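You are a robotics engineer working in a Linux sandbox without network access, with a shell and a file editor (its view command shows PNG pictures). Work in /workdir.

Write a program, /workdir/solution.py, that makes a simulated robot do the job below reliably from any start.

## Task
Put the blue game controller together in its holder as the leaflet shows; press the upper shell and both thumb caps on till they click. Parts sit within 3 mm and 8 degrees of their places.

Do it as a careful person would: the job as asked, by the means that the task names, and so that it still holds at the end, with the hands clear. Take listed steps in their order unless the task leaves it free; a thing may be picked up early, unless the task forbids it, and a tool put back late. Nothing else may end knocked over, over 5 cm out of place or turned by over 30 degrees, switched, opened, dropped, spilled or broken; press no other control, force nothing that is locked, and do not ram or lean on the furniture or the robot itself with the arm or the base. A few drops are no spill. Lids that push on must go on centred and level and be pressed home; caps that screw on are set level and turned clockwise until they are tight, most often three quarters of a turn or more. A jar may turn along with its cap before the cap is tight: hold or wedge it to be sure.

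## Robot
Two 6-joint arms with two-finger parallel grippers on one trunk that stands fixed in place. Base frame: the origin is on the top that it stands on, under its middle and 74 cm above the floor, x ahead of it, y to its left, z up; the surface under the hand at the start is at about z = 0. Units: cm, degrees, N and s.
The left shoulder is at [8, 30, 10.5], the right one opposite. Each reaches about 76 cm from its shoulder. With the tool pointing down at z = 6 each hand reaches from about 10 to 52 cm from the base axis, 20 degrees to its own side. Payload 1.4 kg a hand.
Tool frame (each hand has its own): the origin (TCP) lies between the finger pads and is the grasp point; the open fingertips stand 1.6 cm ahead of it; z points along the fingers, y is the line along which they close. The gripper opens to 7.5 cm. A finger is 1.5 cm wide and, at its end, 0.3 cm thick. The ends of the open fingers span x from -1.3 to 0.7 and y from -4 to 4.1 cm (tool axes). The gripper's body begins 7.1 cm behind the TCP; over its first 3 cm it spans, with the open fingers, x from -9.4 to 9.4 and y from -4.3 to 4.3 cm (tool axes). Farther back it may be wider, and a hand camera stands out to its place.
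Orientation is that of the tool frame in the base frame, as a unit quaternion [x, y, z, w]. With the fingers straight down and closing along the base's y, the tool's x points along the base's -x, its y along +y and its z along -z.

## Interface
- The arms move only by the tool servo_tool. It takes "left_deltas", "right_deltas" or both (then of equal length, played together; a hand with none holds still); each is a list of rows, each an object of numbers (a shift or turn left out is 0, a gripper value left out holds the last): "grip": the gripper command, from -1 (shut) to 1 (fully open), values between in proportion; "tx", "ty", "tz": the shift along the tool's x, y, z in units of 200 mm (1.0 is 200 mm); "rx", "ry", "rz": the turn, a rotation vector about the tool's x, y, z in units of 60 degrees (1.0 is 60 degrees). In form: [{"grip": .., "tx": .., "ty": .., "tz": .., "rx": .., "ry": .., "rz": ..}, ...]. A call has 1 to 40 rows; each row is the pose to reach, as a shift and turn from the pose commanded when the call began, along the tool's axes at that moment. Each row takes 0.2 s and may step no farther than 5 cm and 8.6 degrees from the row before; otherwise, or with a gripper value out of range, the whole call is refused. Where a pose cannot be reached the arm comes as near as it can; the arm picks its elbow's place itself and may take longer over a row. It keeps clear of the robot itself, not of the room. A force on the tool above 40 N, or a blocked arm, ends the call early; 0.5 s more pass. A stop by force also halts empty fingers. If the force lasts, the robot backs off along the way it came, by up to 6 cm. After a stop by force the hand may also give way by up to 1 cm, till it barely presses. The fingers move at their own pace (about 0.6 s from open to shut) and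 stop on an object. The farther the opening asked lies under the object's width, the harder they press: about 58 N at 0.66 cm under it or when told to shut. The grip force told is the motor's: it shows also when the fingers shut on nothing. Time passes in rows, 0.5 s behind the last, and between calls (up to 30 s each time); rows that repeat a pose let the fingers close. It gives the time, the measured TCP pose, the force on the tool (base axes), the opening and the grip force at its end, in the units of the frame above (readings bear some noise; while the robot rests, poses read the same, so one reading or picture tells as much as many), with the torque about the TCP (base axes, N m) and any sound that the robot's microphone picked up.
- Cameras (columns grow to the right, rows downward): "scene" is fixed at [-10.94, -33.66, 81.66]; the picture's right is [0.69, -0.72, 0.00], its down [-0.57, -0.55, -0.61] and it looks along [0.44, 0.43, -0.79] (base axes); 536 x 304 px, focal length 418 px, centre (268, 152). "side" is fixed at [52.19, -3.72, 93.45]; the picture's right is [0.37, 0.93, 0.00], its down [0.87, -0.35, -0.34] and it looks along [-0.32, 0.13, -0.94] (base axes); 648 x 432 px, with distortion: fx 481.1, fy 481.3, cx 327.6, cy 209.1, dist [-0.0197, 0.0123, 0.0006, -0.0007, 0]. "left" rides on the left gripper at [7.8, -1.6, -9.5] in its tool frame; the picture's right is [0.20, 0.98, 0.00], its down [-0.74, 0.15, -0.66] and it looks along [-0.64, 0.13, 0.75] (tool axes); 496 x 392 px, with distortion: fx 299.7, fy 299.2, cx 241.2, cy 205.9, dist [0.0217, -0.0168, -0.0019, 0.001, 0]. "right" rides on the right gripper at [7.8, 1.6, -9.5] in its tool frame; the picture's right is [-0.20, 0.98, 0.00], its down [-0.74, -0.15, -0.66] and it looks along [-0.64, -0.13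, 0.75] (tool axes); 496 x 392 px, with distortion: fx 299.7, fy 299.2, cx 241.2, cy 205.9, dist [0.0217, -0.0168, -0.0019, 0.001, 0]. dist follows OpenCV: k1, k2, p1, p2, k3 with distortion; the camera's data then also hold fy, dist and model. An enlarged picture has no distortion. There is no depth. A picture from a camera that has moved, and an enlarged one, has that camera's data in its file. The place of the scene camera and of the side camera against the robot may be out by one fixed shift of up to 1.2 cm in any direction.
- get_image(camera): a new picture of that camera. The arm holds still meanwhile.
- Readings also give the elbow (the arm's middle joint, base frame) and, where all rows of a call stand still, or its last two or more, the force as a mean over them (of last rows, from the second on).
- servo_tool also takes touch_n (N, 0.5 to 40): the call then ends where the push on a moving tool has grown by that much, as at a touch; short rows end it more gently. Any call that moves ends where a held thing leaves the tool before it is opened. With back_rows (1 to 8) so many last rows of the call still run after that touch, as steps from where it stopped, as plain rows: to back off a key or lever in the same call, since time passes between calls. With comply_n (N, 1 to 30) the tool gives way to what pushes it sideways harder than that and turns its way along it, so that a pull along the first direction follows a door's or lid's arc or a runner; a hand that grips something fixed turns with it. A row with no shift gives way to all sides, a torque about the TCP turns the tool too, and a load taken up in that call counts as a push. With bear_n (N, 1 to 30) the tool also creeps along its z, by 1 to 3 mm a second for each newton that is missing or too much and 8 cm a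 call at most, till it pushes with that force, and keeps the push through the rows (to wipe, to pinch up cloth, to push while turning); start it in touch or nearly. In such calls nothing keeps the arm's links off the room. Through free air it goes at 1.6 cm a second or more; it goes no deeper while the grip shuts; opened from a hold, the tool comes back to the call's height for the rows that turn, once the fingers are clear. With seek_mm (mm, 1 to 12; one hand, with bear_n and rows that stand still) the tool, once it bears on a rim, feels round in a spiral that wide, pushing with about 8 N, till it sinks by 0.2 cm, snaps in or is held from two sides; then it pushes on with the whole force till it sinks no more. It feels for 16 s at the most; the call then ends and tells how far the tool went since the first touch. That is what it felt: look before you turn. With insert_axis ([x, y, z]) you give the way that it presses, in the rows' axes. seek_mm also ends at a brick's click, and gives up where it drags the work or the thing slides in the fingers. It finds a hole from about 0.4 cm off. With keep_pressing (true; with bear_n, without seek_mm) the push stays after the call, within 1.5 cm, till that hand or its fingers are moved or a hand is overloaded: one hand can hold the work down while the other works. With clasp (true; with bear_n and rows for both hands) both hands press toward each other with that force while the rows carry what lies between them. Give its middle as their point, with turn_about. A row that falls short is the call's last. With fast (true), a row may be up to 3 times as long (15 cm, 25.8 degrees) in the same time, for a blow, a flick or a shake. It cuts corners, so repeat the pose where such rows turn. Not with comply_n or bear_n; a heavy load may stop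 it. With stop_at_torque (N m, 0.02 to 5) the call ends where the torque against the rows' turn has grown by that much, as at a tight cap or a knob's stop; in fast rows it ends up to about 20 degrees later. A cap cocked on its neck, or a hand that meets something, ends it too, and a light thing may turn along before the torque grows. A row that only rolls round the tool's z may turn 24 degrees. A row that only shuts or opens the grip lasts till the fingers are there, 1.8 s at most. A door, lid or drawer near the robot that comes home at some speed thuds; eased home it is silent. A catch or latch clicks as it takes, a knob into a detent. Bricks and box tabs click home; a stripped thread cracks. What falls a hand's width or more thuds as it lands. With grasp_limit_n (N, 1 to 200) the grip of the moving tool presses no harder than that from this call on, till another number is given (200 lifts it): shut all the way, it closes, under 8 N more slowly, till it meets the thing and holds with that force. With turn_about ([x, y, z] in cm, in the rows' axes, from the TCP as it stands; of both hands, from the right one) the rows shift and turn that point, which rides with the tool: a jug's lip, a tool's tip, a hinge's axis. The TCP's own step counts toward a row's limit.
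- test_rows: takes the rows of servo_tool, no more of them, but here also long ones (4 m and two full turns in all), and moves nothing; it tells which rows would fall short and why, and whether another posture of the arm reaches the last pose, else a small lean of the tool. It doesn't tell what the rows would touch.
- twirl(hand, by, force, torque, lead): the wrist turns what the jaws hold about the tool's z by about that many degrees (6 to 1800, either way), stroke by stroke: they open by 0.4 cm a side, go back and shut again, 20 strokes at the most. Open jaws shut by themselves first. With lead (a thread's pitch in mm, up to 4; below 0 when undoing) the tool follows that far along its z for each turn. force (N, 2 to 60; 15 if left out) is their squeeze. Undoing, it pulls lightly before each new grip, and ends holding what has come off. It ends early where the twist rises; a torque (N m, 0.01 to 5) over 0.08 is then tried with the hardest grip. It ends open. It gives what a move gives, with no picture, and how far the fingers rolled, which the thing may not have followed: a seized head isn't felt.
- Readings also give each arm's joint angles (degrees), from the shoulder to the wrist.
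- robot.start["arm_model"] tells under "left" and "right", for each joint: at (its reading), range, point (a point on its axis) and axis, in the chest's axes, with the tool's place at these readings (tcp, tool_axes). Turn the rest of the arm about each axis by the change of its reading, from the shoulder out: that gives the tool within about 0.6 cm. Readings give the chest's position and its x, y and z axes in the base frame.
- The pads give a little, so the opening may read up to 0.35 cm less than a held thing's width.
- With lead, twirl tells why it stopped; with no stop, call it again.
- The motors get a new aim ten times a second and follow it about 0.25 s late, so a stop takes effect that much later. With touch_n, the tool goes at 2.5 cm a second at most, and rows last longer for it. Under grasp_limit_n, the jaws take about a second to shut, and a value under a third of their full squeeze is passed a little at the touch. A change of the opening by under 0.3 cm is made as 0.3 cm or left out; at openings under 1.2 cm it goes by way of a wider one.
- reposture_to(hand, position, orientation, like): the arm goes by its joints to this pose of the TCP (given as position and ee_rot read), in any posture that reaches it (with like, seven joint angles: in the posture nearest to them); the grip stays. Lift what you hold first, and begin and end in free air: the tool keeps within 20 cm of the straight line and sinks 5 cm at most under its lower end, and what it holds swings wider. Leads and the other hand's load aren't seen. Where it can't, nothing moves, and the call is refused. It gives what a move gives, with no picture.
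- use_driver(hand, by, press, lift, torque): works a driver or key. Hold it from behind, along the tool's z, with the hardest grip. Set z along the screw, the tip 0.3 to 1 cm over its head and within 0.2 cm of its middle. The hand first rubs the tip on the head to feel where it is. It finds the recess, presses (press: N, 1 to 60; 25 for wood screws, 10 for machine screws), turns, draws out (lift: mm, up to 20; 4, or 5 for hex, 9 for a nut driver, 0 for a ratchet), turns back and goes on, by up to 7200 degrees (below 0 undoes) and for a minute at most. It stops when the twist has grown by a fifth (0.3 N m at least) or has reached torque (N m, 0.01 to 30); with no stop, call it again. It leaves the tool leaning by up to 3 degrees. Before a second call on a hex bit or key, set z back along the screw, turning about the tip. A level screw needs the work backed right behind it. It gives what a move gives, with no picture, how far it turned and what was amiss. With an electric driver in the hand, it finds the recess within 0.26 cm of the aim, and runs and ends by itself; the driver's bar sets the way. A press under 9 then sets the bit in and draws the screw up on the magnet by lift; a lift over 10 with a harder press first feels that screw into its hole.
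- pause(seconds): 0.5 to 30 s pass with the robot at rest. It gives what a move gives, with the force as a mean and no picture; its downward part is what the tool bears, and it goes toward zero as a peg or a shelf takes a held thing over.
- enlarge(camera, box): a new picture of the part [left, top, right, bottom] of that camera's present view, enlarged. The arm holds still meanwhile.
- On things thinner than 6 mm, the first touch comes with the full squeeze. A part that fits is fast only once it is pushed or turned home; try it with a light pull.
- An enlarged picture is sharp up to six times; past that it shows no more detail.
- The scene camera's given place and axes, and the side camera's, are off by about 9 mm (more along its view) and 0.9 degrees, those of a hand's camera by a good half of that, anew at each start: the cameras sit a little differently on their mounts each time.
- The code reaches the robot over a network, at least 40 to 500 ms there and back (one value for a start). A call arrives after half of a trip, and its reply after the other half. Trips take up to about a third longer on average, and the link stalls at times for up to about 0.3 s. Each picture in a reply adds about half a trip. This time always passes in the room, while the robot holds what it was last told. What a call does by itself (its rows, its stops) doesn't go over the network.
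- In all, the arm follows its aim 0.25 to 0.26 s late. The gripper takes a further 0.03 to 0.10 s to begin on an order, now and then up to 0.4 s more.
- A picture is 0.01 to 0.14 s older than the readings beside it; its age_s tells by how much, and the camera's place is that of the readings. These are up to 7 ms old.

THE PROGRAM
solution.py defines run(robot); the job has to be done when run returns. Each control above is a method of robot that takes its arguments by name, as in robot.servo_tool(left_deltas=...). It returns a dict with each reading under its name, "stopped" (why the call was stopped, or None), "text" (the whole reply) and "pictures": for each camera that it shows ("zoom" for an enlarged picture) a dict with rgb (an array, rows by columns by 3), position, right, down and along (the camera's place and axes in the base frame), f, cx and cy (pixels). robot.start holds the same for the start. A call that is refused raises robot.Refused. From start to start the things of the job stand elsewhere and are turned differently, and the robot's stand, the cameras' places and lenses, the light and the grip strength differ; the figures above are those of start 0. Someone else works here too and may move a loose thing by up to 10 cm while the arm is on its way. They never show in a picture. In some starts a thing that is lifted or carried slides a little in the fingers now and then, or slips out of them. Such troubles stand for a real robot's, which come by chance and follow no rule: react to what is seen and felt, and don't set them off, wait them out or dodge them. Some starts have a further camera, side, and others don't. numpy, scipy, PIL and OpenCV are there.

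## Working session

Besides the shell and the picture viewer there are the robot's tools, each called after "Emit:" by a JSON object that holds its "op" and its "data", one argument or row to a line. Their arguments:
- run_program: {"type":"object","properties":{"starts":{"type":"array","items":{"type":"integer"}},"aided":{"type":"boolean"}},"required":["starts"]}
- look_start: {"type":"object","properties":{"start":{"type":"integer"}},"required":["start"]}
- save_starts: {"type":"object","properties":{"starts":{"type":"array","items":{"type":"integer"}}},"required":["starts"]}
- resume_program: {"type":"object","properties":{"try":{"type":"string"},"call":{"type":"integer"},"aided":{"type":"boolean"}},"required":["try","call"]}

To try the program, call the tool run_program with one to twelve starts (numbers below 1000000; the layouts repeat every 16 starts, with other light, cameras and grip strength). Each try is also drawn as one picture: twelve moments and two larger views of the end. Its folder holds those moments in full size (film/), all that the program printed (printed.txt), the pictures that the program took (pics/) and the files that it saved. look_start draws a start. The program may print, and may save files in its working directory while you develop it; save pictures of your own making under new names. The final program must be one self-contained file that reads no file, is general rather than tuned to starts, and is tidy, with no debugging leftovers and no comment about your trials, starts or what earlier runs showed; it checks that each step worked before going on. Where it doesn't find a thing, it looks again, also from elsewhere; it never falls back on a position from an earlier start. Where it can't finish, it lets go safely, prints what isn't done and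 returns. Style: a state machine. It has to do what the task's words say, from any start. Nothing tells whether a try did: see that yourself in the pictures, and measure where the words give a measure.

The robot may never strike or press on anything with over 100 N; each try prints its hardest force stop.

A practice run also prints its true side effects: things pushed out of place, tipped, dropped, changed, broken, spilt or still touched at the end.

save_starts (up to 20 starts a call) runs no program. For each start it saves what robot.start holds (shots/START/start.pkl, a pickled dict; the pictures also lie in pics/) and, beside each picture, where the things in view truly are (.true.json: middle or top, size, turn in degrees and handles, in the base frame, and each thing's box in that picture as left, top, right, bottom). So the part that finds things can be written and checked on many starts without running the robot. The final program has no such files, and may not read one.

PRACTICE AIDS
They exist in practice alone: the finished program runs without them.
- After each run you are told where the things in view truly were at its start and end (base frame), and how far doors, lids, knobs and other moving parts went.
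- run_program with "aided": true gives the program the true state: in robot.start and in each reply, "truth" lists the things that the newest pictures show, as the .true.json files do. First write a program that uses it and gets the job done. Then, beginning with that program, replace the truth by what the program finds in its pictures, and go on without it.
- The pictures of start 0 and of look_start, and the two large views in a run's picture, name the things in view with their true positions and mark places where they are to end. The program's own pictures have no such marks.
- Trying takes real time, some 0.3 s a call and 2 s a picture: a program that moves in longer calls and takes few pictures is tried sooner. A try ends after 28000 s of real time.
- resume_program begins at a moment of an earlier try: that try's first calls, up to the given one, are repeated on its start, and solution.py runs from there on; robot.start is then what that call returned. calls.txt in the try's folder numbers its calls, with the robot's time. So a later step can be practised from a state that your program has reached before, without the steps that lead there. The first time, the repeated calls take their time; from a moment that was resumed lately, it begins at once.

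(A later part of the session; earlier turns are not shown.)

```bash
cd /workdir && cat src/i_plan.py src/g_parts.py
```

```text
# ---------------------------------------------------------------- planning a move

HOVER, RAKE_WAY = 5.5, 9.0
LEANS = (0, 15, -15, 27, -30, 36, 43)


class Move:
    """One handling of a part that lies at `source`.  `grasp` is the tool's pose in the part's frame.

    The part goes to its seat, unless it has a `spot` on the table to be set down at, turned as in
    `rest`, or is only raked along the table by `pull`.
    """

    def __init__(self, cost, hand, part, hold, grasp, source, opening):
        self.cost, self.hand, self.part, self.hold = cost, hand, part, hold
        self.grasp, self.source, self.opening = grasp, source, opening
        self.rest, self.spot, self.pull = part.upright[0], None, None

    def at_hand(self):
        """Whether the hand already stands over the part as this move needs it."""
        offset = inv(self.source @ self.grasp) @ self.hand.pose
        return norm(offset[:2, 3]) < 3.5 and angle_between(np.eye(4), offset) < 20


class Planner:
    """Chooses how to bring a part to its seat: at once, or by way of a free spot on the table."""

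    def __init__(self, bench, part):
        self.bench, self.part = bench, part
        self.rooms = {hand: bench.room(hand, part) for hand in (bench.left, bench.right)}
        free = bench.room(bench.left)
        self.seating = {hold: free.cost(bench.holder @ part.seat @ hold.tool(), hold.width + 1, 2.0)
                        for hold in part.holds}

    def priced(self, move):
        tool = move.source @ move.grasp
        move.cost += self.rooms[move.hand].cost(tool, move.opening, HOVER) + self.part.misgiving(tool)
        move.cost -= min(1 + 1.5 * self.part.approaches, 8) * move.at_hand()
        return move

    def picks(self, hand, sources, hold, lean=0.0, cant=0.0, extra=0.0):
        """The feasible moves that take the part from some poses with a given hold."""
        grasp, moves = hold.tool(lean, cant), []
        for T in sources:
            for slack, risk in ((1.6, 0.0), (0.9, 3.0)):
                opening = min(max(hold.width, 0.8) + slack, FULL_OPENING)
                moves.append(self.priced(Move(extra + risk, hand, self.part, hold, grasp, T, opening)))
                if moves[-1].cost < extra + 3:
                    break
        return [move for move in moves if move.cost < np.inf]

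    def direct(self, source):
        """The best move from a pose to the seat, or None."""
        holds = [hold for hold in self.part.holds if self.seating[hold] < np.inf]
        if self.part.round:
            holds = sorted(holds, key=self.seating.get)[:1]
        sources = self.part.turned(source)
        moves = [move for hold in holds for move in self.picks(self.bench.left, sources, hold, extra=self.seating[hold])]
        return min(moves, key=lambda move: move.cost, default=None)

    def liftings(self, source):
        """Moves that lift the part as it is from a pose."""
        part, moves = self.part, []
        holds = part.holds[:1] if part.round else part.holds + part.spare_holds
        for lean, cant in itertools.chain(zip(LEANS, itertools.repeat(0)), itertools.product((15, -15, 32), (14, -14))):
            awkward = (lean / 18) ** 2 + abs(cant) / 3
            if sum(move.cost < awkward for move in moves) > 1:
                continue
            for hand, hold in itertools.product(self.rooms, holds):
                if not cant or hold.width < 2.3 and not part.broad:
                    offside = norm(hold.middle) / 4 * (hold not in part.holds) + (hold.width < 0.6)
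                    moves += self.picks(hand, part.turned(source), hold, lean, cant, awkward + offside)
        return moves

    def rightings(self):
        """Moves that take the tipped part leaning one way, and set it down leaning the other."""
        part, moves = self.part, []
        for hold, lean in itertools.product(part.righting_holds(), LEANS):
            grasp = hold.tool(lean)
            ways = [DOWN @ pose(rotation=turn((0, -other, 0))) @ inv(grasp) for other in range(-30, 44)]
            rest = part.resting(min(ways, key=tilt_of)[:3, :3])
            rest = raised(rest, max(0.25 - lowest_tip(rest @ grasp, 0), 0))
            extra = max(tilt_of(rest) - 12, 0) / 1.5 + 20 * (tilt_of(rest) > tilt_of(part.pose) - 30) + (lean / 30) ** 2
            for hand in self.rooms:
                for move in self.picks(hand, [part.pose], hold, lean, extra=extra):
                    move.rest = rest
                    moves.append(move)
        return moves

    def rakings(self):
        """Moves that reach behind the part and draw it to where it is easier to lift."""
        part, moves = self.part, []
        elbow_room = self.bench.elbow_room(part, True)
        for hand, yaw, lean in itertools.product(self.rooms, range(0, 360, 10), (15, 27, 36, 43)):
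            behind = turn((0, 0, yaw))[:, 0]
            reach = (part.outline @ behind).max() + 1.0
            hold, pull = Hold(yaw, 1.5, 0.35, reach * behind[:2]), -RAKE_WAY * part.pose[:3, :3] @ behind
            way = [apply(pose(share * pull) @ part.pose, part.outline) for share in (0.5, 0.75, 1.0)]
            if at_cells(elbow_room, np.vstack(way)).min() > 0:
                cost = 3 + abs(wrap(yaw, 90)) / 15 + self.rooms[hand].cost(pose(pull) @ part.pose @ hold.tool(lean), hold.width, HOVER)
                moves.append(self.priced(Move(cost, hand, part, hold, hold.tool(lean), part.pose, hold.width)))
                moves[-1].pull = pull
        moves = sorted((move for move in moves if move.cost < np.inf), key=lambda move: move.cost)[:4]
        for move in moves:
            move.cost += min((onward.cost for onward in self.liftings(pose(move.pull) @ part.pose)), default=np.inf)
        return moves

    def spots(self, move, elbow_room):
        """Free places on the table as (awkwardness, x, y), the best first."""
        cells, room = CELLS[::5, ::5], elbow_room[::5, ::5]
        reach = [np.linalg.norm(cells[..., :2] - arm.base, axis=-1) for arm in (move.hand.arm, self.bench.left.arm)]
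        way = sum(np.linalg.norm(cells - T[:3, 3], axis=-1) for T in (move.source, self.bench.holder))
        cost = sum(((distance - 30) / 14) ** 2 for distance in reach) + way / 30
        cost += np.maximum(self.part.size[0] / 2 + 3 - room, 0) / 2
        fits = room > self.part.size[1] / 3 + 0.8
        return sorted(zip(cost[fits], *cells[fits].T[:2]))[:60]

    def relay(self, moves, own_place=False):
        """Give one of the moves a free spot, if possible one from which the part goes straight to its seat."""
        part, best, least = self.part, None, np.inf
        elbow_room = self.bench.elbow_room(part, own_place)
        for awkward, x, y in self.spots(moves[0], elbow_room):
            for place in (flat(x, y, 0, yaw) for yaw in range(0, 360, 30)):
                room = at_cells(elbow_room, apply(place @ moves[0].rest, part.outline)).min()
                base = awkward + max(2.5 - room, 0) ** 2 * 2
                if room < 0.8 or base + moves[0].cost > least - 0.5:
                    continue
                cost, k = min((base + move.cost + self.rooms[move.hand].cost(place @ move.rest @ move.grasp, move.opening, HOVER), k)
                              for k, move in enumerate(moves[:4]))
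                if cost < least:
                    onward = self.direct(place @ part.resting(turn((0, 0, yaw_of(moves[k].rest)))))
                    cost += 30 + 2 * self.bench.left.arm.distance(place) if onward is None else onward.cost
                    if cost < least:
                        best, least, spot = moves[k], cost, place @ moves[k].rest
        if best is not None:
            best.spot = spot
        return best

    def choose(self, to_seat):
        """The next move; one that only sets the part down elsewhere, unless it may go `to_seat`."""
        part, tipped = self.part, tilt_of(self.part.pose) > 40
        direct = self.direct(part.pose) if to_seat and not tipped else None
        moves = sorted(self.rightings() if tipped else self.liftings(part.pose), key=lambda move: move.cost)
        least = moves[0].cost if moves else np.inf
        if direct is not None and direct.cost < least + 5:
            return direct
        flat_on_table = self.bench.lies_flat(part, part.pose, 1.6)
        if least > 10 and part.broad and flat_on_table:
            rake = min(self.rakings(), key=lambda move: move.cost, default=None)
            if rake is not None and rake.cost < least:
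                return rake
        return (self.relay(moves, to_seat and flat_on_table) if moves else None) or direct


# ---------------------------------------------------------------- the parts and how they are held

class Hold:
    """A way to hold a part: the tool's yaw against it, the width between the pads, the height of
    the fingertips above its underside and the middle of the pinch.  For a part that has tipped
    over these refer to a `frame` other than its own."""

    def __init__(self, yaw, width, tip, middle=(0.0, 0.0), frame=np.eye(4)):
        self.yaw, self.width, self.tip, self.middle, self.frame = yaw, width, tip, middle, frame
        self.pinch = apply(frame, (*middle, tip + 0.4))

    def tool(self, lean=0.0, cant=0.0):
        """The tool's pose in the part's frame.  A lean points the fingers away from the hand
        camera, a cant tips them sideways."""
        tool = DOWN @ pose(rotation=turn((0, -lean, 0)))
        corners = apply(tool, [(0.7, 0, FINGER_TIP), (-0.44, 0, FINGER_TIP)])
        ahead = corners[:, 0].mean() + 0.1 - 0.011 * lean
        return (self.frame @ flat(*self.middle, self.tip, self.yaw) @ pose(rotation=turn((cant, 0, 0)))
                @ pose((-ahead, 0, -corners[:, 2].min())) @ tool)

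    def squared(self, T):
        """What the pads make of a part's pose in the tool's frame when they shut on it."""
        across = (T @ self.tool())[:3, 1]
        pinch = apply(T, self.pinch)
        return pose(pinch * (1, 0, 1), turn(np.degrees(np.cross(across, (0, 1, 0))))) @ pose(-pinch) @ T


class Part:
    """A part of the controller.

    It looks the same after a turn by `period`, and `tilts` are the angles at which it may lie
    after a fall.  From above it shows as a patch of `tint` whose area lies within `areas`.
    `seat` is its place in the holder's frame, `entry` the height above that at which it may first
    touch, `home` the height under which it is in, and `guides` names what it is lined up with.
    `holds` serve to seat it, `spare_holds` only to move it about the table, and each list of
    `presses` to press it at one point till it clicks.  `pose` is where it lies, if known.
    """

    def __init__(self, name, mesh, period, tilts, tint, areas, seat, entry, guides, holds, spare_holds=(),
                 home=0.18, presses=(), soft=False, close_up=None):
        self.name, self.mesh, self.period, self.tint, self.areas = name, mesh, period, tint, areas
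        self.seat, self.entry, self.home, self.guides = seat, entry, home, guides
        self.holds, self.spare_holds, self.presses = holds, list(spare_holds), presses
        self.size = np.ptp(mesh.points, axis=0)
        self.middle = (mesh.points.min(0) + mesh.points.max(0)) / 2
        self.outline = np.vstack([mesh.points[mesh.lines].mean(1), mesh.points])
        self.round, self.broad, self.soft = period < 90, self.size[0] * self.size[1] > 12, soft
        self.depth_doubt = (0.7 if soft else 0.45) / self.size[0]
        self.focus, self.field = close_up or (self.middle, min(norm(self.size) + 2, 13))
        yaws = [0.0] if self.round else np.arange(0, period, 7.5)
        self.upright = [self.resting(turn((0, 0, yaw))) for yaw in yaws]
        self.tipped = [self.resting(turn((0, 0, yaw)) @ turn((tilt, 0, 0)) @ turn((0, 0, spin)))
                       for tilt in tilts for yaw in (yaws if tilt == 180 else np.arange(0, 360, 10))
                       for spin in ((0, 45) if period == 90 and tilt != 180 else (0,))]
        self.pose, self.fallen, self.shifted = None, False, False
        self.failed_grasps, self.false_places = [], []
        self.setbacks = self.moves = self.approaches = self.pressings = 0

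    def resting(self, rotation):
        """The pose at which the part, so turned, lies on the table with its middle over the origin."""
        T = pose(rotation=rotation) @ pose(-self.middle)
        return raised(T, -apply(T, self.mesh.points)[:, 2].min())

    def turned(self, T):
        """All the poses at which the part looks as it does at T."""
        return [T @ flat(yaw=yaw) for yaw in np.arange(0, 360, self.period)]

    def righting_holds(self):
        """Holds on the tipped part that pinch it along an axis about which it can be turned upright."""
        T, holds = self.pose, []
        middle, points = apply(T, self.middle), apply(T, self.outline)
        if tilt_of(T) < 155:
            yaws = np.degrees(np.arctan2(T[1, 2], T[0, 2])) + np.array([0, 180])
        else:
            yaws = np.degrees(np.arctan2(T[1, 0], T[0, 0])) + np.arange(0, 360, 30 if self.round else 90)
        for yaw in yaws:
            frame = flat(*middle[:2], points[:, 2].min(), yaw)
            width = np.ptp(apply(inv(frame), points)[:, 1])
            if width < FULL_OPENING - 1:
                holds.append(Hold(0, width, max(middle[2] - frame[2, 3] - 0.5, 0.25), frame=inv(T) @ frame))
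        return holds

    def misgiving(self, tool):
        """The extra cost of a tool pose that is like some at which the part couldn't be taken."""
        return sum(12 * np.exp(-norm(T[:3, 3] - tool[:3, 3]) ** 2 / 8 - (angle_between(T, tool) / 25) ** 2)
                   for T in self.failed_grasps)

    def least_score(self, T):
        """How good a fit has to be: the better, the more often the part was sought there in vain."""
        return 0.4 + 0.08 * sum(norm(apply(T, self.middle)[:2] - place[:2]) < 2.5 for place in self.false_places)


def controller_parts():
    """The parts in the order of the leaflet."""
    def all_round(width, tip):
        return [Hold(yaw, width, tip) for yaw in (90, 60, 120, 30, 150)]

    def motor(name, mesh, x):
        return Part(name, mesh, 15, (90, 180), "warm", (0.7, 16), flat(x, -2.36, FLOOR), 0.62, shell, all_round(1.98, 1.1))

    def cap(name, x):
        return Part(name, cap_shape, 15, (68, 90, 180), "dark", (1.2, 16), board @ flat(x, 0, 1.29), 0.8,
                    ("board", "upper shell"), all_round(2.0, 0.75), home=0.4, presses=[all_round(0, 1.7)], soft=True)

    shell, board, cap_shape = ("lower shell",), flat(0, 1.83, POST_TOP), cap_mesh()
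    return [
        motor("red motor", motor_mesh((150, 45, 35), 0.84), -5.92),
        motor("yellow motor", motor_mesh((160, 130, 20), 0.595), 5.92),
        Part("battery", battery_mesh(), 180, (90, 180), "light", (4, 36), flat(0, 1.8, FLOOR), 0.35, shell,
             [Hold(90, 4.8, 0.55), Hold(0, 3.02, 0.55), Hold(180, 3.02, 0.55)], home=0.25),
        Part("board", board_mesh(), 360, (), "green", (8, 90), board, 0.6, shell,
             [Hold(yaw, 2.4, 0.2, (0, -0.8)) for yaw in (90, 270)],
             [Hold(yaw, 1.58, 0.4, (x, 0)) for yaw in range(0, 360, 90) for x in (5, -5)]
             + [Hold(yaw, 0.42, 1.4, (x, 0)) for yaw in range(15, 360, 30) for x in (5, -5)]),
        Part("key row", key_row_mesh(), 180, (90,), "warm", (1.5, 18), board @ flat(0, 1.448, 0.255), 0.33, ("board",),
             [Hold(90, 4.39, 0.9), Hold(0, 0.84, 0.75), Hold(180, 0.84, 0.75)],
             [Hold(0, 0.84, 0.7, (x, 0)) for x in (1.15, -1.15)]),
        Part("cross key", cross_key_mesh(), 90, (98, 180), "light", (1.5, 16), board @ flat(0, -0.8, 0.255), 0.33, ("board",),
             [Hold(90, 2.2, 0.85)], [Hold(45, 2.12, 0.7)]),
        Part("upper shell", upper_shell_mesh(), 360, (), "blue", (35, 190), flat(0, 0, RIM), 0.6, None,
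             [Hold(yaw, 5.59, 0.7, (0, 1.83)) for yaw in (0, 180)],
             [Hold(yaw + 9 * side, 3.85, 0.7, (5.9 * side, -2.2)) for yaw in (90, 270) for side in (1, -1)],
             home=0.25, close_up=((0, 2.0, 1.6), 6.0),
             presses=[[Hold(yaw, 5.4, 1.95, (0, y)) for yaw in (90, 270)] for y in (0.6, 1.6, -0.2)]),
        cap("left thumb cap", -5.0),
        cap("right thumb cap", 5.0),
    ]
```

```bash
cd /workdir && cat src/e_arm.py src/f_room.py
```

```text
# ---------------------------------------------------------------- arms and hands

DOWN = pose(rotation=np.diag([-1.0, 1.0, -1.0]))
FINGER_TIP, FULL_OPENING, LINK_BALLS = 1.8, 7.5, 10
RAIL = np.array(list(itertools.product(np.linspace(-9.4, 0.7, 6), (-4.3, -2, 0, 2, 4.3), (-7.1, -10))))
WRIST_MOTOR = np.array(list(itertools.product((0, 3, 5.9), (-3, 0, 3), (-3, 3))))
FINGER_EDGE = np.array([(x, min(0.2 + 0.27 * depth, 2.4) if depth < 6 else 2.4, FINGER_TIP - depth)
                        for depth in (0, 0.6, 1.3, 2.1, 3.1, 4.3, 6.4, 8.7)
                        for x in np.linspace(0.7, -0.44 - depth, 4)])


def raised(T, by):
    return pose((0, 0, by)) @ T


def backed(tool, rise):
    """A tool pose drawn back along the fingers until it has risen by so much."""
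    return tool @ pose((0, 0, rise / tool[2, 2]))


def line(start, goal, pace):
    """Poses on the straight way to a goal, `pace` cm apart at most."""
    step = step_between(start, goal)
    count = int(max(norm(step[:3]) / pace, norm(step[3:]) / 8.0)) + 1
    return [nudged(start, step * k / count) for k in range(1, count + 1)]


class Arm:
    """Kinematics of one arm, and balls that enclose it."""

    def __init__(self, start, side):
        model = start["arm_model"][side]
        chest = pose(start["chest position"], np.array(start["chest axes"]).T)
        self.moving = [k for k, (low, high) in enumerate(model["range"]) if high > low]
        self.at, self.range, points, axes = (np.array(model[key], float)[self.moving]
                                             for key in ("at", "range", "point", "axis"))
        self.points = apply(chest, points)
        self.axes = axes @ chest[:3, :3].T / np.linalg.norm(axes, axis=1)[:, None]
        self.tool = chest @ pose(model["tcp"], Rotation.from_matrix(np.array(model["tool_axes"]).T).as_matrix())
        self.base = self.points[0, :2]
        camera = View(start["pictures"][side]).pose
        self.camera = inv(reading_of(start, side)) @ camera

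    def chain(self, joints):
        """The tool's pose, and a point on each joint's axis with that axis."""
        R, shift, points, axes = np.eye(3), np.zeros(3), [], []
        for angle, point, axis in zip(joints - self.at, self.points, self.axes):
            points.append(R @ point + shift)
            axes.append(R @ axis)
            R = R @ turn(axis * angle)
            shift = points[-1] - R @ point
        return pose(shift, R) @ self.tool, np.array(points), np.array(axes)

    def bearing(self, T):
        """Direction in which the wrist stands out from the base when the tool is at T."""
        wrist = apply(T, apply(inv(self.tool), self.points[-1]))[:2] - self.base
        return np.degrees(np.arctan2(wrist[1], wrist[0]))

    def distance(self, T):
        return norm(T[:2, 3] - self.base)

    def solve(self, T, margin=3.0):
        """Joint angles that put the tool at T, or None."""
        if not 8 < self.distance(T) < 68:
            return None
        joints = self.at.copy()
        swing = wrap(self.bearing(T) - self.bearing(self.tool))
        joints[0] += swing * self.axes[0, 2]
        joints[-1] = wrap(joints[-1] + (yaw_of(T @ inv(self.tool)) - swing) * self.axes[-1, 2])
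        if abs(joints[-1]) > self.range[-1, 1] + 30:
            return None
        weights = np.array([1, 1, 1, 0.35, 0.35, 0.35])
        for _ in range(14):
            joints = np.clip(joints, self.range[:, 0] + margin, self.range[:, 1] - margin)
            tool, points, axes = self.chain(joints)
            miss = weights * np.r_[T[:3, 3] - tool[:3, 3],
                                   np.degrees(cv2.Rodrigues(T[:3, :3] @ tool[:3, :3].T)[0].ravel())]
            if norm(miss) < 0.05:
                return joints
            J = weights[:, None] * np.vstack([np.radians(np.cross(axes, tool[:3, 3] - points)).T, axes.T])
            step = np.linalg.solve(J.T @ J + 2e-4 * np.eye(6), J.T @ miss)
            joints = joints + step * min(1.0, 30 / np.abs(step).max())
        return None

    def balls(self, joints, opening, tool=None):
        """Rows of x, y, z and radius that outline the arm and its hand."""
        model, points, axes = self.chain(joints)
        share = np.linspace(0, 1, 6)[:, None]
        links = np.vstack([points[1] + share[2:] * (points[2] - points[1]), points[2] + share * (points[3] - points[2])])
        wrist = pose(points[4], np.c_[axes[4], np.cross(axes[5], axes[4]), axes[5]])
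        fingers = FINGER_EDGE + (0, opening / 2, 0)
        hand = np.vstack([self.camera[:3, 3] - 1.1 * self.camera[:3, 2], RAIL, fingers, fingers * (1, -1, 1)])
        centres = np.vstack([links, apply(model if tool is None else tool, hand), apply(wrist, WRIST_MOTOR)])
        return np.c_[centres, np.r_[np.full(LINK_BALLS, 4.6), 2.0, np.zeros(len(centres) - LINK_BALLS - 1)]]


def reading_of(reply, side):
    return pose(reply[side + "_position"], Rotation.from_quat(reply[side + "_ee_rot"]).as_matrix())


class Setback(Exception):
    """A step didn't work."""


class Link:
    """Calls the robot's controls, and counts the clicks that their replies tell of."""

    def __init__(self, robot):
        self.robot, self.start, self.clicks = robot, robot.start, 0

    def __call__(self, control, **arguments):
        try:
            reply = getattr(self.robot, control)(**arguments)
        except self.robot.Refused as refusal:
            raise Setback(f"refused: {refusal}") from refusal
        self.clicks += sum(line.startswith("heard") and ("snap" in line or "click" in line)
                           for line in reply["text"].splitlines())
        return reply


class Camera:
    def __init__(self, link, name):
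        self.link, self.name = link, name
        self.lens = View(link.start["pictures"][name])
        self.doubt = np.array([0.7, 1.0, 1.0])

    def look(self, at=None, size=None):
        """The whole view, or `size` cm around a point enlarged."""
        if at is None:
            return View(self.link("get_image", camera=self.name)["pictures"][self.name], self.lens.pose)
        return View(self.link("enlarge", camera=self.name, box=self.lens.box(at, size))["pictures"]["zoom"], self.lens.pose)

    def in_front(self):
        """Placed meshes that belong to the camera's own carrier."""
        return []

    def anchor(self, seen, truth):
        """Put the camera's pose right by a thing that a fit has placed at `seen`."""
        self.lens.pose = truth @ inv(seen.pose) @ self.lens.pose


class Hand(Camera):
    """One hand with its camera.

    The readings are some millimetres and degrees off.  `error` is the step that puts them right,
    as far as the pictures have told, in axes that swing with the arm; `doubt` is how unsure the
    height and the two tilts still are.  `pose` is the reading put right.
    """

    def __init__(self, link, name):
        super().__init__(link, name)
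        self.arm = Arm(link.start, name)
        self.mount, self.calibrated = self.arm.camera, False
        self.error, self.doubt = np.zeros(6), np.array([0.5, 3.0, 3.0])
        self.joints = self.home_joints = np.array(link.start[name + "_joint angles"], float)[self.arm.moving]
        self.note(link.start)
        self.home = self.aim = self.read

    def note(self, reply):
        joints = np.array(reply[self.name + "_joint angles"], float)[self.arm.moving]
        grown = np.hypot(self.doubt, norm(joints - self.joints) * np.array([0.006, 0.02, 0.02]))
        self.doubt = np.maximum(self.doubt, np.minimum(grown, (0.4, 1.2, 1.2)))
        self.reply, self.joints = reply, joints
        self.read = reading_of(reply, self.name)
        self.opening = float(reply[self.name + "_width"])
        self.force = np.array(reply[self.name + "_ft_force"], float)

    def swing(self, T):
        return np.kron(np.eye(2), turn((0, 0, self.arm.bearing(T))))

    def put_right(self, reading):
        return nudged(reading, self.swing(reading) @ self.error)

    @property
    def pose(self):
        return self.put_right(self.read)

    def reading_for(self, T):
        rough = nudged(T, -self.swing(T) @ self.error)
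        return nudged(T, -self.swing(rough) @ self.error)

    def anchor(self, seen, truth):
        self.error = self.swing(self.read).T @ step_between(self.read, truth @ inv(seen.pose) @ self.pose)
        self.doubt = np.minimum(self.doubt, np.maximum(3 * seen.doubt[2:5], (0.08, 0.3, 0.3)))

    def shift(self, by):
        """Take the hand to be so far from where it was thought to be."""
        self.error[:3] += self.swing(self.read)[:3, :3].T @ by

    # ------------------------------------------------ moving

    def play(self, poses, opening=None, gain=1.0, **options):
        """Run through poses, one a row, and give the reason for a stop.

        The soft joints lag behind `aim`, the reading that they were last sent to.  `gain` is the
        share of that lag which is made up for: none where the hand touches something.
        """
        self.aim = nudged(self.aim, gain * step_between(self.aim, self.read))
        readings = [self.reading_for(T) for T in poses]
        readings = line(self.aim, readings[0], 4.5) + readings[1:]
        for first in range(0, len(readings), 40):
            batch = readings[first:first + 40]
            self.note(self.link("servo_tool", **self.rows(batch, opening), **options))
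            self.aim = self.read if self.reply["stopped"] else batch[-1]
            if self.reply["stopped"]:
                return self.reply["stopped"]
        return None

    def rows(self, readings, opening=None):
        grip = {} if opening is None else {"grip": float(np.clip(2 * opening / FULL_OPENING - 1, -1, 1))}
        moves = [inv(self.aim) @ T for T in readings]
        values = [np.r_[move[:3, 3] / 20, turn_vector(move) / 60].tolist() for move in moves]
        return {self.name + "_deltas": [dict(zip(("tx", "ty", "tz", "rx", "ry", "rz"), row), **grip) for row in values]}

    def reaches(self, goal):
        """Ask the robot whether the hand gets to a pose nearby, with a little to spare."""
        rows = self.rows([self.reading_for(T) for T in (goal, raised(goal, -0.5))])
        return "fall short" not in self.link("test_rows", **rows)["text"]

    def go(self, goal, opening=None, pace=3.0, gain=1.0, **options):
        start = nudged(self.aim, gain * step_between(self.aim, self.read))
        return self.play(line(self.put_right(start), goal, pace), opening, gain, **options)

    def settle(self, goal, within=0.1, pace=3.0):
        """Go to a pose, and make up for the joints' friction in further small moves."""
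        stopped = self.go(goal, pace=pace, gain=0.7)
        for _ in range(3):
            miss = step_between(self.pose, goal)
            if stopped or norm(miss[:3]) + norm(miss[3:]) / 15 < within or self.force[2] > 7:
                break
            stopped = self.go(goal, gain=0.6)
        return stopped

    def set_fingers(self, opening, **options):
        self.play([self.put_right(self.aim)], opening, 0.0, **options)

    # ------------------------------------------------ looking

    def look(self, at=None, size=None):
        self.lens.pose = self.pose @ self.mount
        return super().look(at, size)

    def in_front(self):
        return [(finger_mesh(self.opening), self.pose)]

    def calibrate(self):
        """Find out from the fingers in the picture how the camera sits on its mount."""
        mesh, tool = self.in_front()[0]
        views = [self.look(), self.look(apply(tool, (-1, 0, -1)), self.opening + 3)]
        fits = []
        for x, y in itertools.product((-1.0, 0.0, 1.0), (-0.6, 0.6)):
            guesses = [pose(views[0].pose[:3, :3] @ (y, x, depth)) @ tool for depth in np.arange(-2.0, 2.1, 0.4)]
            fits += [Fit(views[:1], mesh, T, (0.5, 0.5, 0.5, 0.4, 0.4, 0.4), reach=7)
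                     for _, T in sweep(views[0], mesh, guesses, 1.0, keep=2)]
        rough = max(fits, key=lambda fit: fit.score).pose
        fit = Fit(views, mesh, pose(rough[:3, 3], tool[:3, :3]), (0.5, 0.5, 0.5, 0.1, 0.1, 0.1), reach=5, start=rough)
        if fit.score > 0.46:
            self.mount, self.calibrated = inv(fit.pose) @ views[0].pose, True


# ---------------------------------------------------------------- what is in the way

class Solid:
    """A convex obstacle: the hull of some corners."""

    def __init__(self, corners):
        planes = np.unique(ConvexHull(corners).equations.round(5), axis=0)
        self.normals, self.offsets = planes[:, :3], -planes[:, 3]

    def gaps(self, points):
        return (points @ self.normals.T - self.offsets).max(-1)

    def hides(self, eye, points, margin):
        """Whether the line of sight to each point comes closer than `margin`."""
        outside = self.normals @ eye - self.offsets - margin
        rate = (points - eye) @ self.normals.T
        share = -outside / np.where(np.abs(rate) < 1e-6, 1e-6, rate)
        enters = np.where(rate <= -1e-6, share, 0).max(-1)
        leaves = np.where(rate > -1e-6, share, 1).min(-1)
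        return np.maximum(enters, 0) < np.minimum(leaves, 1)


class Relief:
    """A placed mesh as an obstacle that follows its shape as seen from above."""

    STEP, CORNER, SHAPE = 0.2, np.array([-13.0, -10.0, 0.0]), np.array([131, 101, 36])

    def __init__(self, mesh, T):
        self.to_local = inv(T)
        self.heights = np.full(self.SHAPE[:2], -1.0, np.float32)
        faces = mesh.points[mesh.faces]
        for face in faces[np.argsort(faces[..., 2].max(1))]:
            cv2.fillConvexPoly(self.heights, self.index(face)[:, [1, 0]].copy(), face[:, 2].max())
        outside = self.STEP * np.arange(self.SHAPE[2]) > self.heights[..., None]
        self.distance = self.STEP * (ndimage.distance_transform_edt(outside) - ndimage.distance_transform_edt(~outside))

    def index(self, local):
        return np.clip(np.round((local - self.CORNER) / self.STEP), 0, self.SHAPE - 1).astype(np.int32)

    def gaps(self, points):
        local = apply(self.to_local, points)
        index = self.index(local)
        beyond = np.linalg.norm(local - self.CORNER - self.STEP * index, axis=1)
        return np.where(beyond < self.STEP, self.distance[tuple(index.T)], np.hypot(self.distance[tuple(index.T)], beyond))

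    def height(self, point):
        """How high a thing rests that lies about a point."""
        around = self.index(apply(self.to_local, point) + np.c_[circle(0.8), np.zeros(20)])
        return max(float(np.median(self.heights[around[:, 0], around[:, 1]])), 0.0)


def block(T, low, high):
    return Solid(apply(T, list(itertools.product(*zip(low, high)))))


def bounds(mesh, T):
    """The box round a placed mesh, drawn down into the table."""
    corners = apply(T, list(itertools.product(*zip(mesh.points.min(0), mesh.points.max(0)))))
    return Solid(np.vstack([corners, corners - (0, 0, 5)]))


def furniture(holder):
    """The fixed things of the station, which is laid out round the holder: the two leaflet
    stands and the side wall; and on the robot's own stand the camera pole."""
    section = [(15.2, -5), (27.3, 26.5), (37, 26.5), (37, -5)]
    stands = [Solid(apply(holder, [(middle + x, y, z) for x in (-21, 21) for y, z in section])) for middle in (0, 62)]
    return stands + [block(holder, (-60, -99, -9), (-33.5, 99, 150)), block(np.eye(4), (-4.5, -4.5, -9), (4.5, 4.5, 40))]


def lowest_tip(tool, opening):
    return apply(tool, [(x, y * opening / 2, FINGER_TIP) for x in (0.7, -0.44) for y in (1, -1)])[:, 2].min()


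def gripper_solids(tool, opening):
    fingers = np.split(apply(tool, finger_mesh(opening).points), 2)
    return [Solid(finger) for finger in fingers] + [block(tool, (-9.4, -6.2, -12), (0.2, 6.2, -6))]


class Room:
    """Judges poses and finds routes for one hand, while the other one waits at home."""

    def __init__(self, hand, other_hand, fixed, loose):
        self.hand, self.arm, self.fixed, self.loose = hand, hand.arm, fixed, loose
        self.other = other_hand.arm.balls(other_hand.home_joints, FULL_OPENING)[::2]
        self.base = Solid([(x, y, z) for x, y in circle(5.0, *self.arm.base, 10) for z in (-5, 18)])

    def gaps(self, joints, tool, opening):
        """The least gaps in cm to the fixed and to the loose things."""
        balls = self.arm.balls(joints, opening, tool)
        apart = cdist(balls[:, :3], self.other[:, :3]) - balls[:, 3:] - self.other[:, 3]
        above = (balls[:, 2] - balls[:, 3])[balls[:, 3] > 0]
        fixed, loose = ([(thing.gaps(balls[:, :3]) - balls[:, 3]).min() for thing in things]
                        for things in (self.fixed, self.loose))
        own_base = (self.base.gaps(balls[LINK_BALLS:, :3]) - balls[LINK_BALLS:, 3]).min()
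        return min([apart.min() - 2, above.min() + 1, own_base] + fixed), min([9.0] + loose)

    def cost(self, tool, opening, rise):
        """How awkward it is to come down on a tool pose from `rise` above it; inf if it can't be done."""
        total = 0.0
        for T in (tool, backed(tool, rise)):
            joints = self.arm.solve(T)
            if joints is None:
                return np.inf
            fixed, loose = self.gaps(joints, T, opening)
            if fixed < 0.3 or lowest_tip(T, opening) < 0.1:
                return np.inf
            spare = np.minimum(joints - self.arm.range[:, 0], self.arm.range[:, 1] - joints).min()
            total += (max(3.0 - fixed, 0) ** 3 + 20 * max(0.8 - loose, 0) ** 2 + (max(12 - spare, 0) / 5) ** 2
                      + (joints[-1] / 120) ** 2 + (max(20 - joints[2], 0) / 5) ** 2)
        return total

    def leg(self, first, second):
        """Poses and joint angles on the way between two (pose, joints) stops, at an even climb."""
        (A, a), (B, b) = first, second
        count = 1
        while True:
            shares = np.arange(count + 1) / count
            joints = [a + share * (b - a) for share in shares]
            poses = [self.arm.chain(q)[0] for q in joints]
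            ends = step_between(poses[0], A), step_between(poses[-1], B)
            poses = [nudged(T, ends[0] + share * (ends[1] - ends[0])) for T, share in zip(poses, shares)]
            for T, share in zip(poses, shares):
                T[2, 3] = A[2, 3] + share * (B[2, 3] - A[2, 3])
            steps = [step_between(S, T) for S, T in zip(poses, poses[1:])]
            excess = max(max(norm(s[:3]) / 3.5, norm(s[3:]) / 7.5) for s in steps)
            if excess <= 1:
                return list(zip(poses, joints))[1:]
            count = int(count * excess) + 1

    def detours(self, ends):
        """Lists of poses by way of which the hand may go between two (pose, joints) stops."""
        height = max(T[2, 3] for T, _ in ends)
        bearings = [self.arm.bearing(T) for T, _ in ends]
        rolls = [joints[-1] for _, joints in ends]
        yield []
        for radius in (34, 28, 40):
            first, last = (self.waypoint(radius, bearing, roll, height) for bearing, roll in zip(bearings, rolls))
            yield from ([first], [last], [first, last])
            for bearing in (np.mean(bearings), -20, -40):
                yield [self.waypoint(radius, bearing, 0, height)]
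                yield [first, *(self.waypoint(radius, bearing, roll, height) for roll in rolls), last]
        for distance, direction in itertools.product((5, 10), range(0, 360, 45)):
            first, last = (pose(turn((0, 0, direction))[:, 0] * distance) @ T for T, _ in ends)
            yield from ([first], [last], [first, last])

    def route(self, goal, opening):
        """Poses that lead to the goal clear of the fixed things, or None."""
        ends = [(self.hand.pose, self.hand.joints), (goal, self.arm.solve(goal, margin=0.0))]
        if ends[1][1] is None:
            return None
        wanted = min([1.8] + [self.gaps(joints, T, opening)[0] for T, joints in ends]) - 0.3
        best, widest = None, min(wanted - 0.3, 0.3)
        for detour in self.detours(ends):
            stops = [ends[0], *((T, self.arm.solve(T, margin=0.0)) for T in detour), ends[1]]
            if any(joints is None for _, joints in stops):
                continue
            way = [step for pair in zip(stops, stops[1:]) for step in self.leg(*pair)]
            gap = min(self.gaps(joints, T, opening)[0] for T, joints in way)
            if gap > widest:
                best, widest = [T for T, _ in way], gap
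            if widest >= wanted:
                break
        return best

    def waypoint(self, radius, bearing, roll, height):
        """The tool pointing straight down from a wrist at this radius and bearing."""
        wrist = apply(inv(self.arm.tool), self.arm.points[-1])
        return (flat(*self.arm.base, height, bearing) @ flat(radius, yaw=roll * self.arm.axes[-1, 2])
                @ DOWN @ pose((-wrist[0], -wrist[1], 0)))
```

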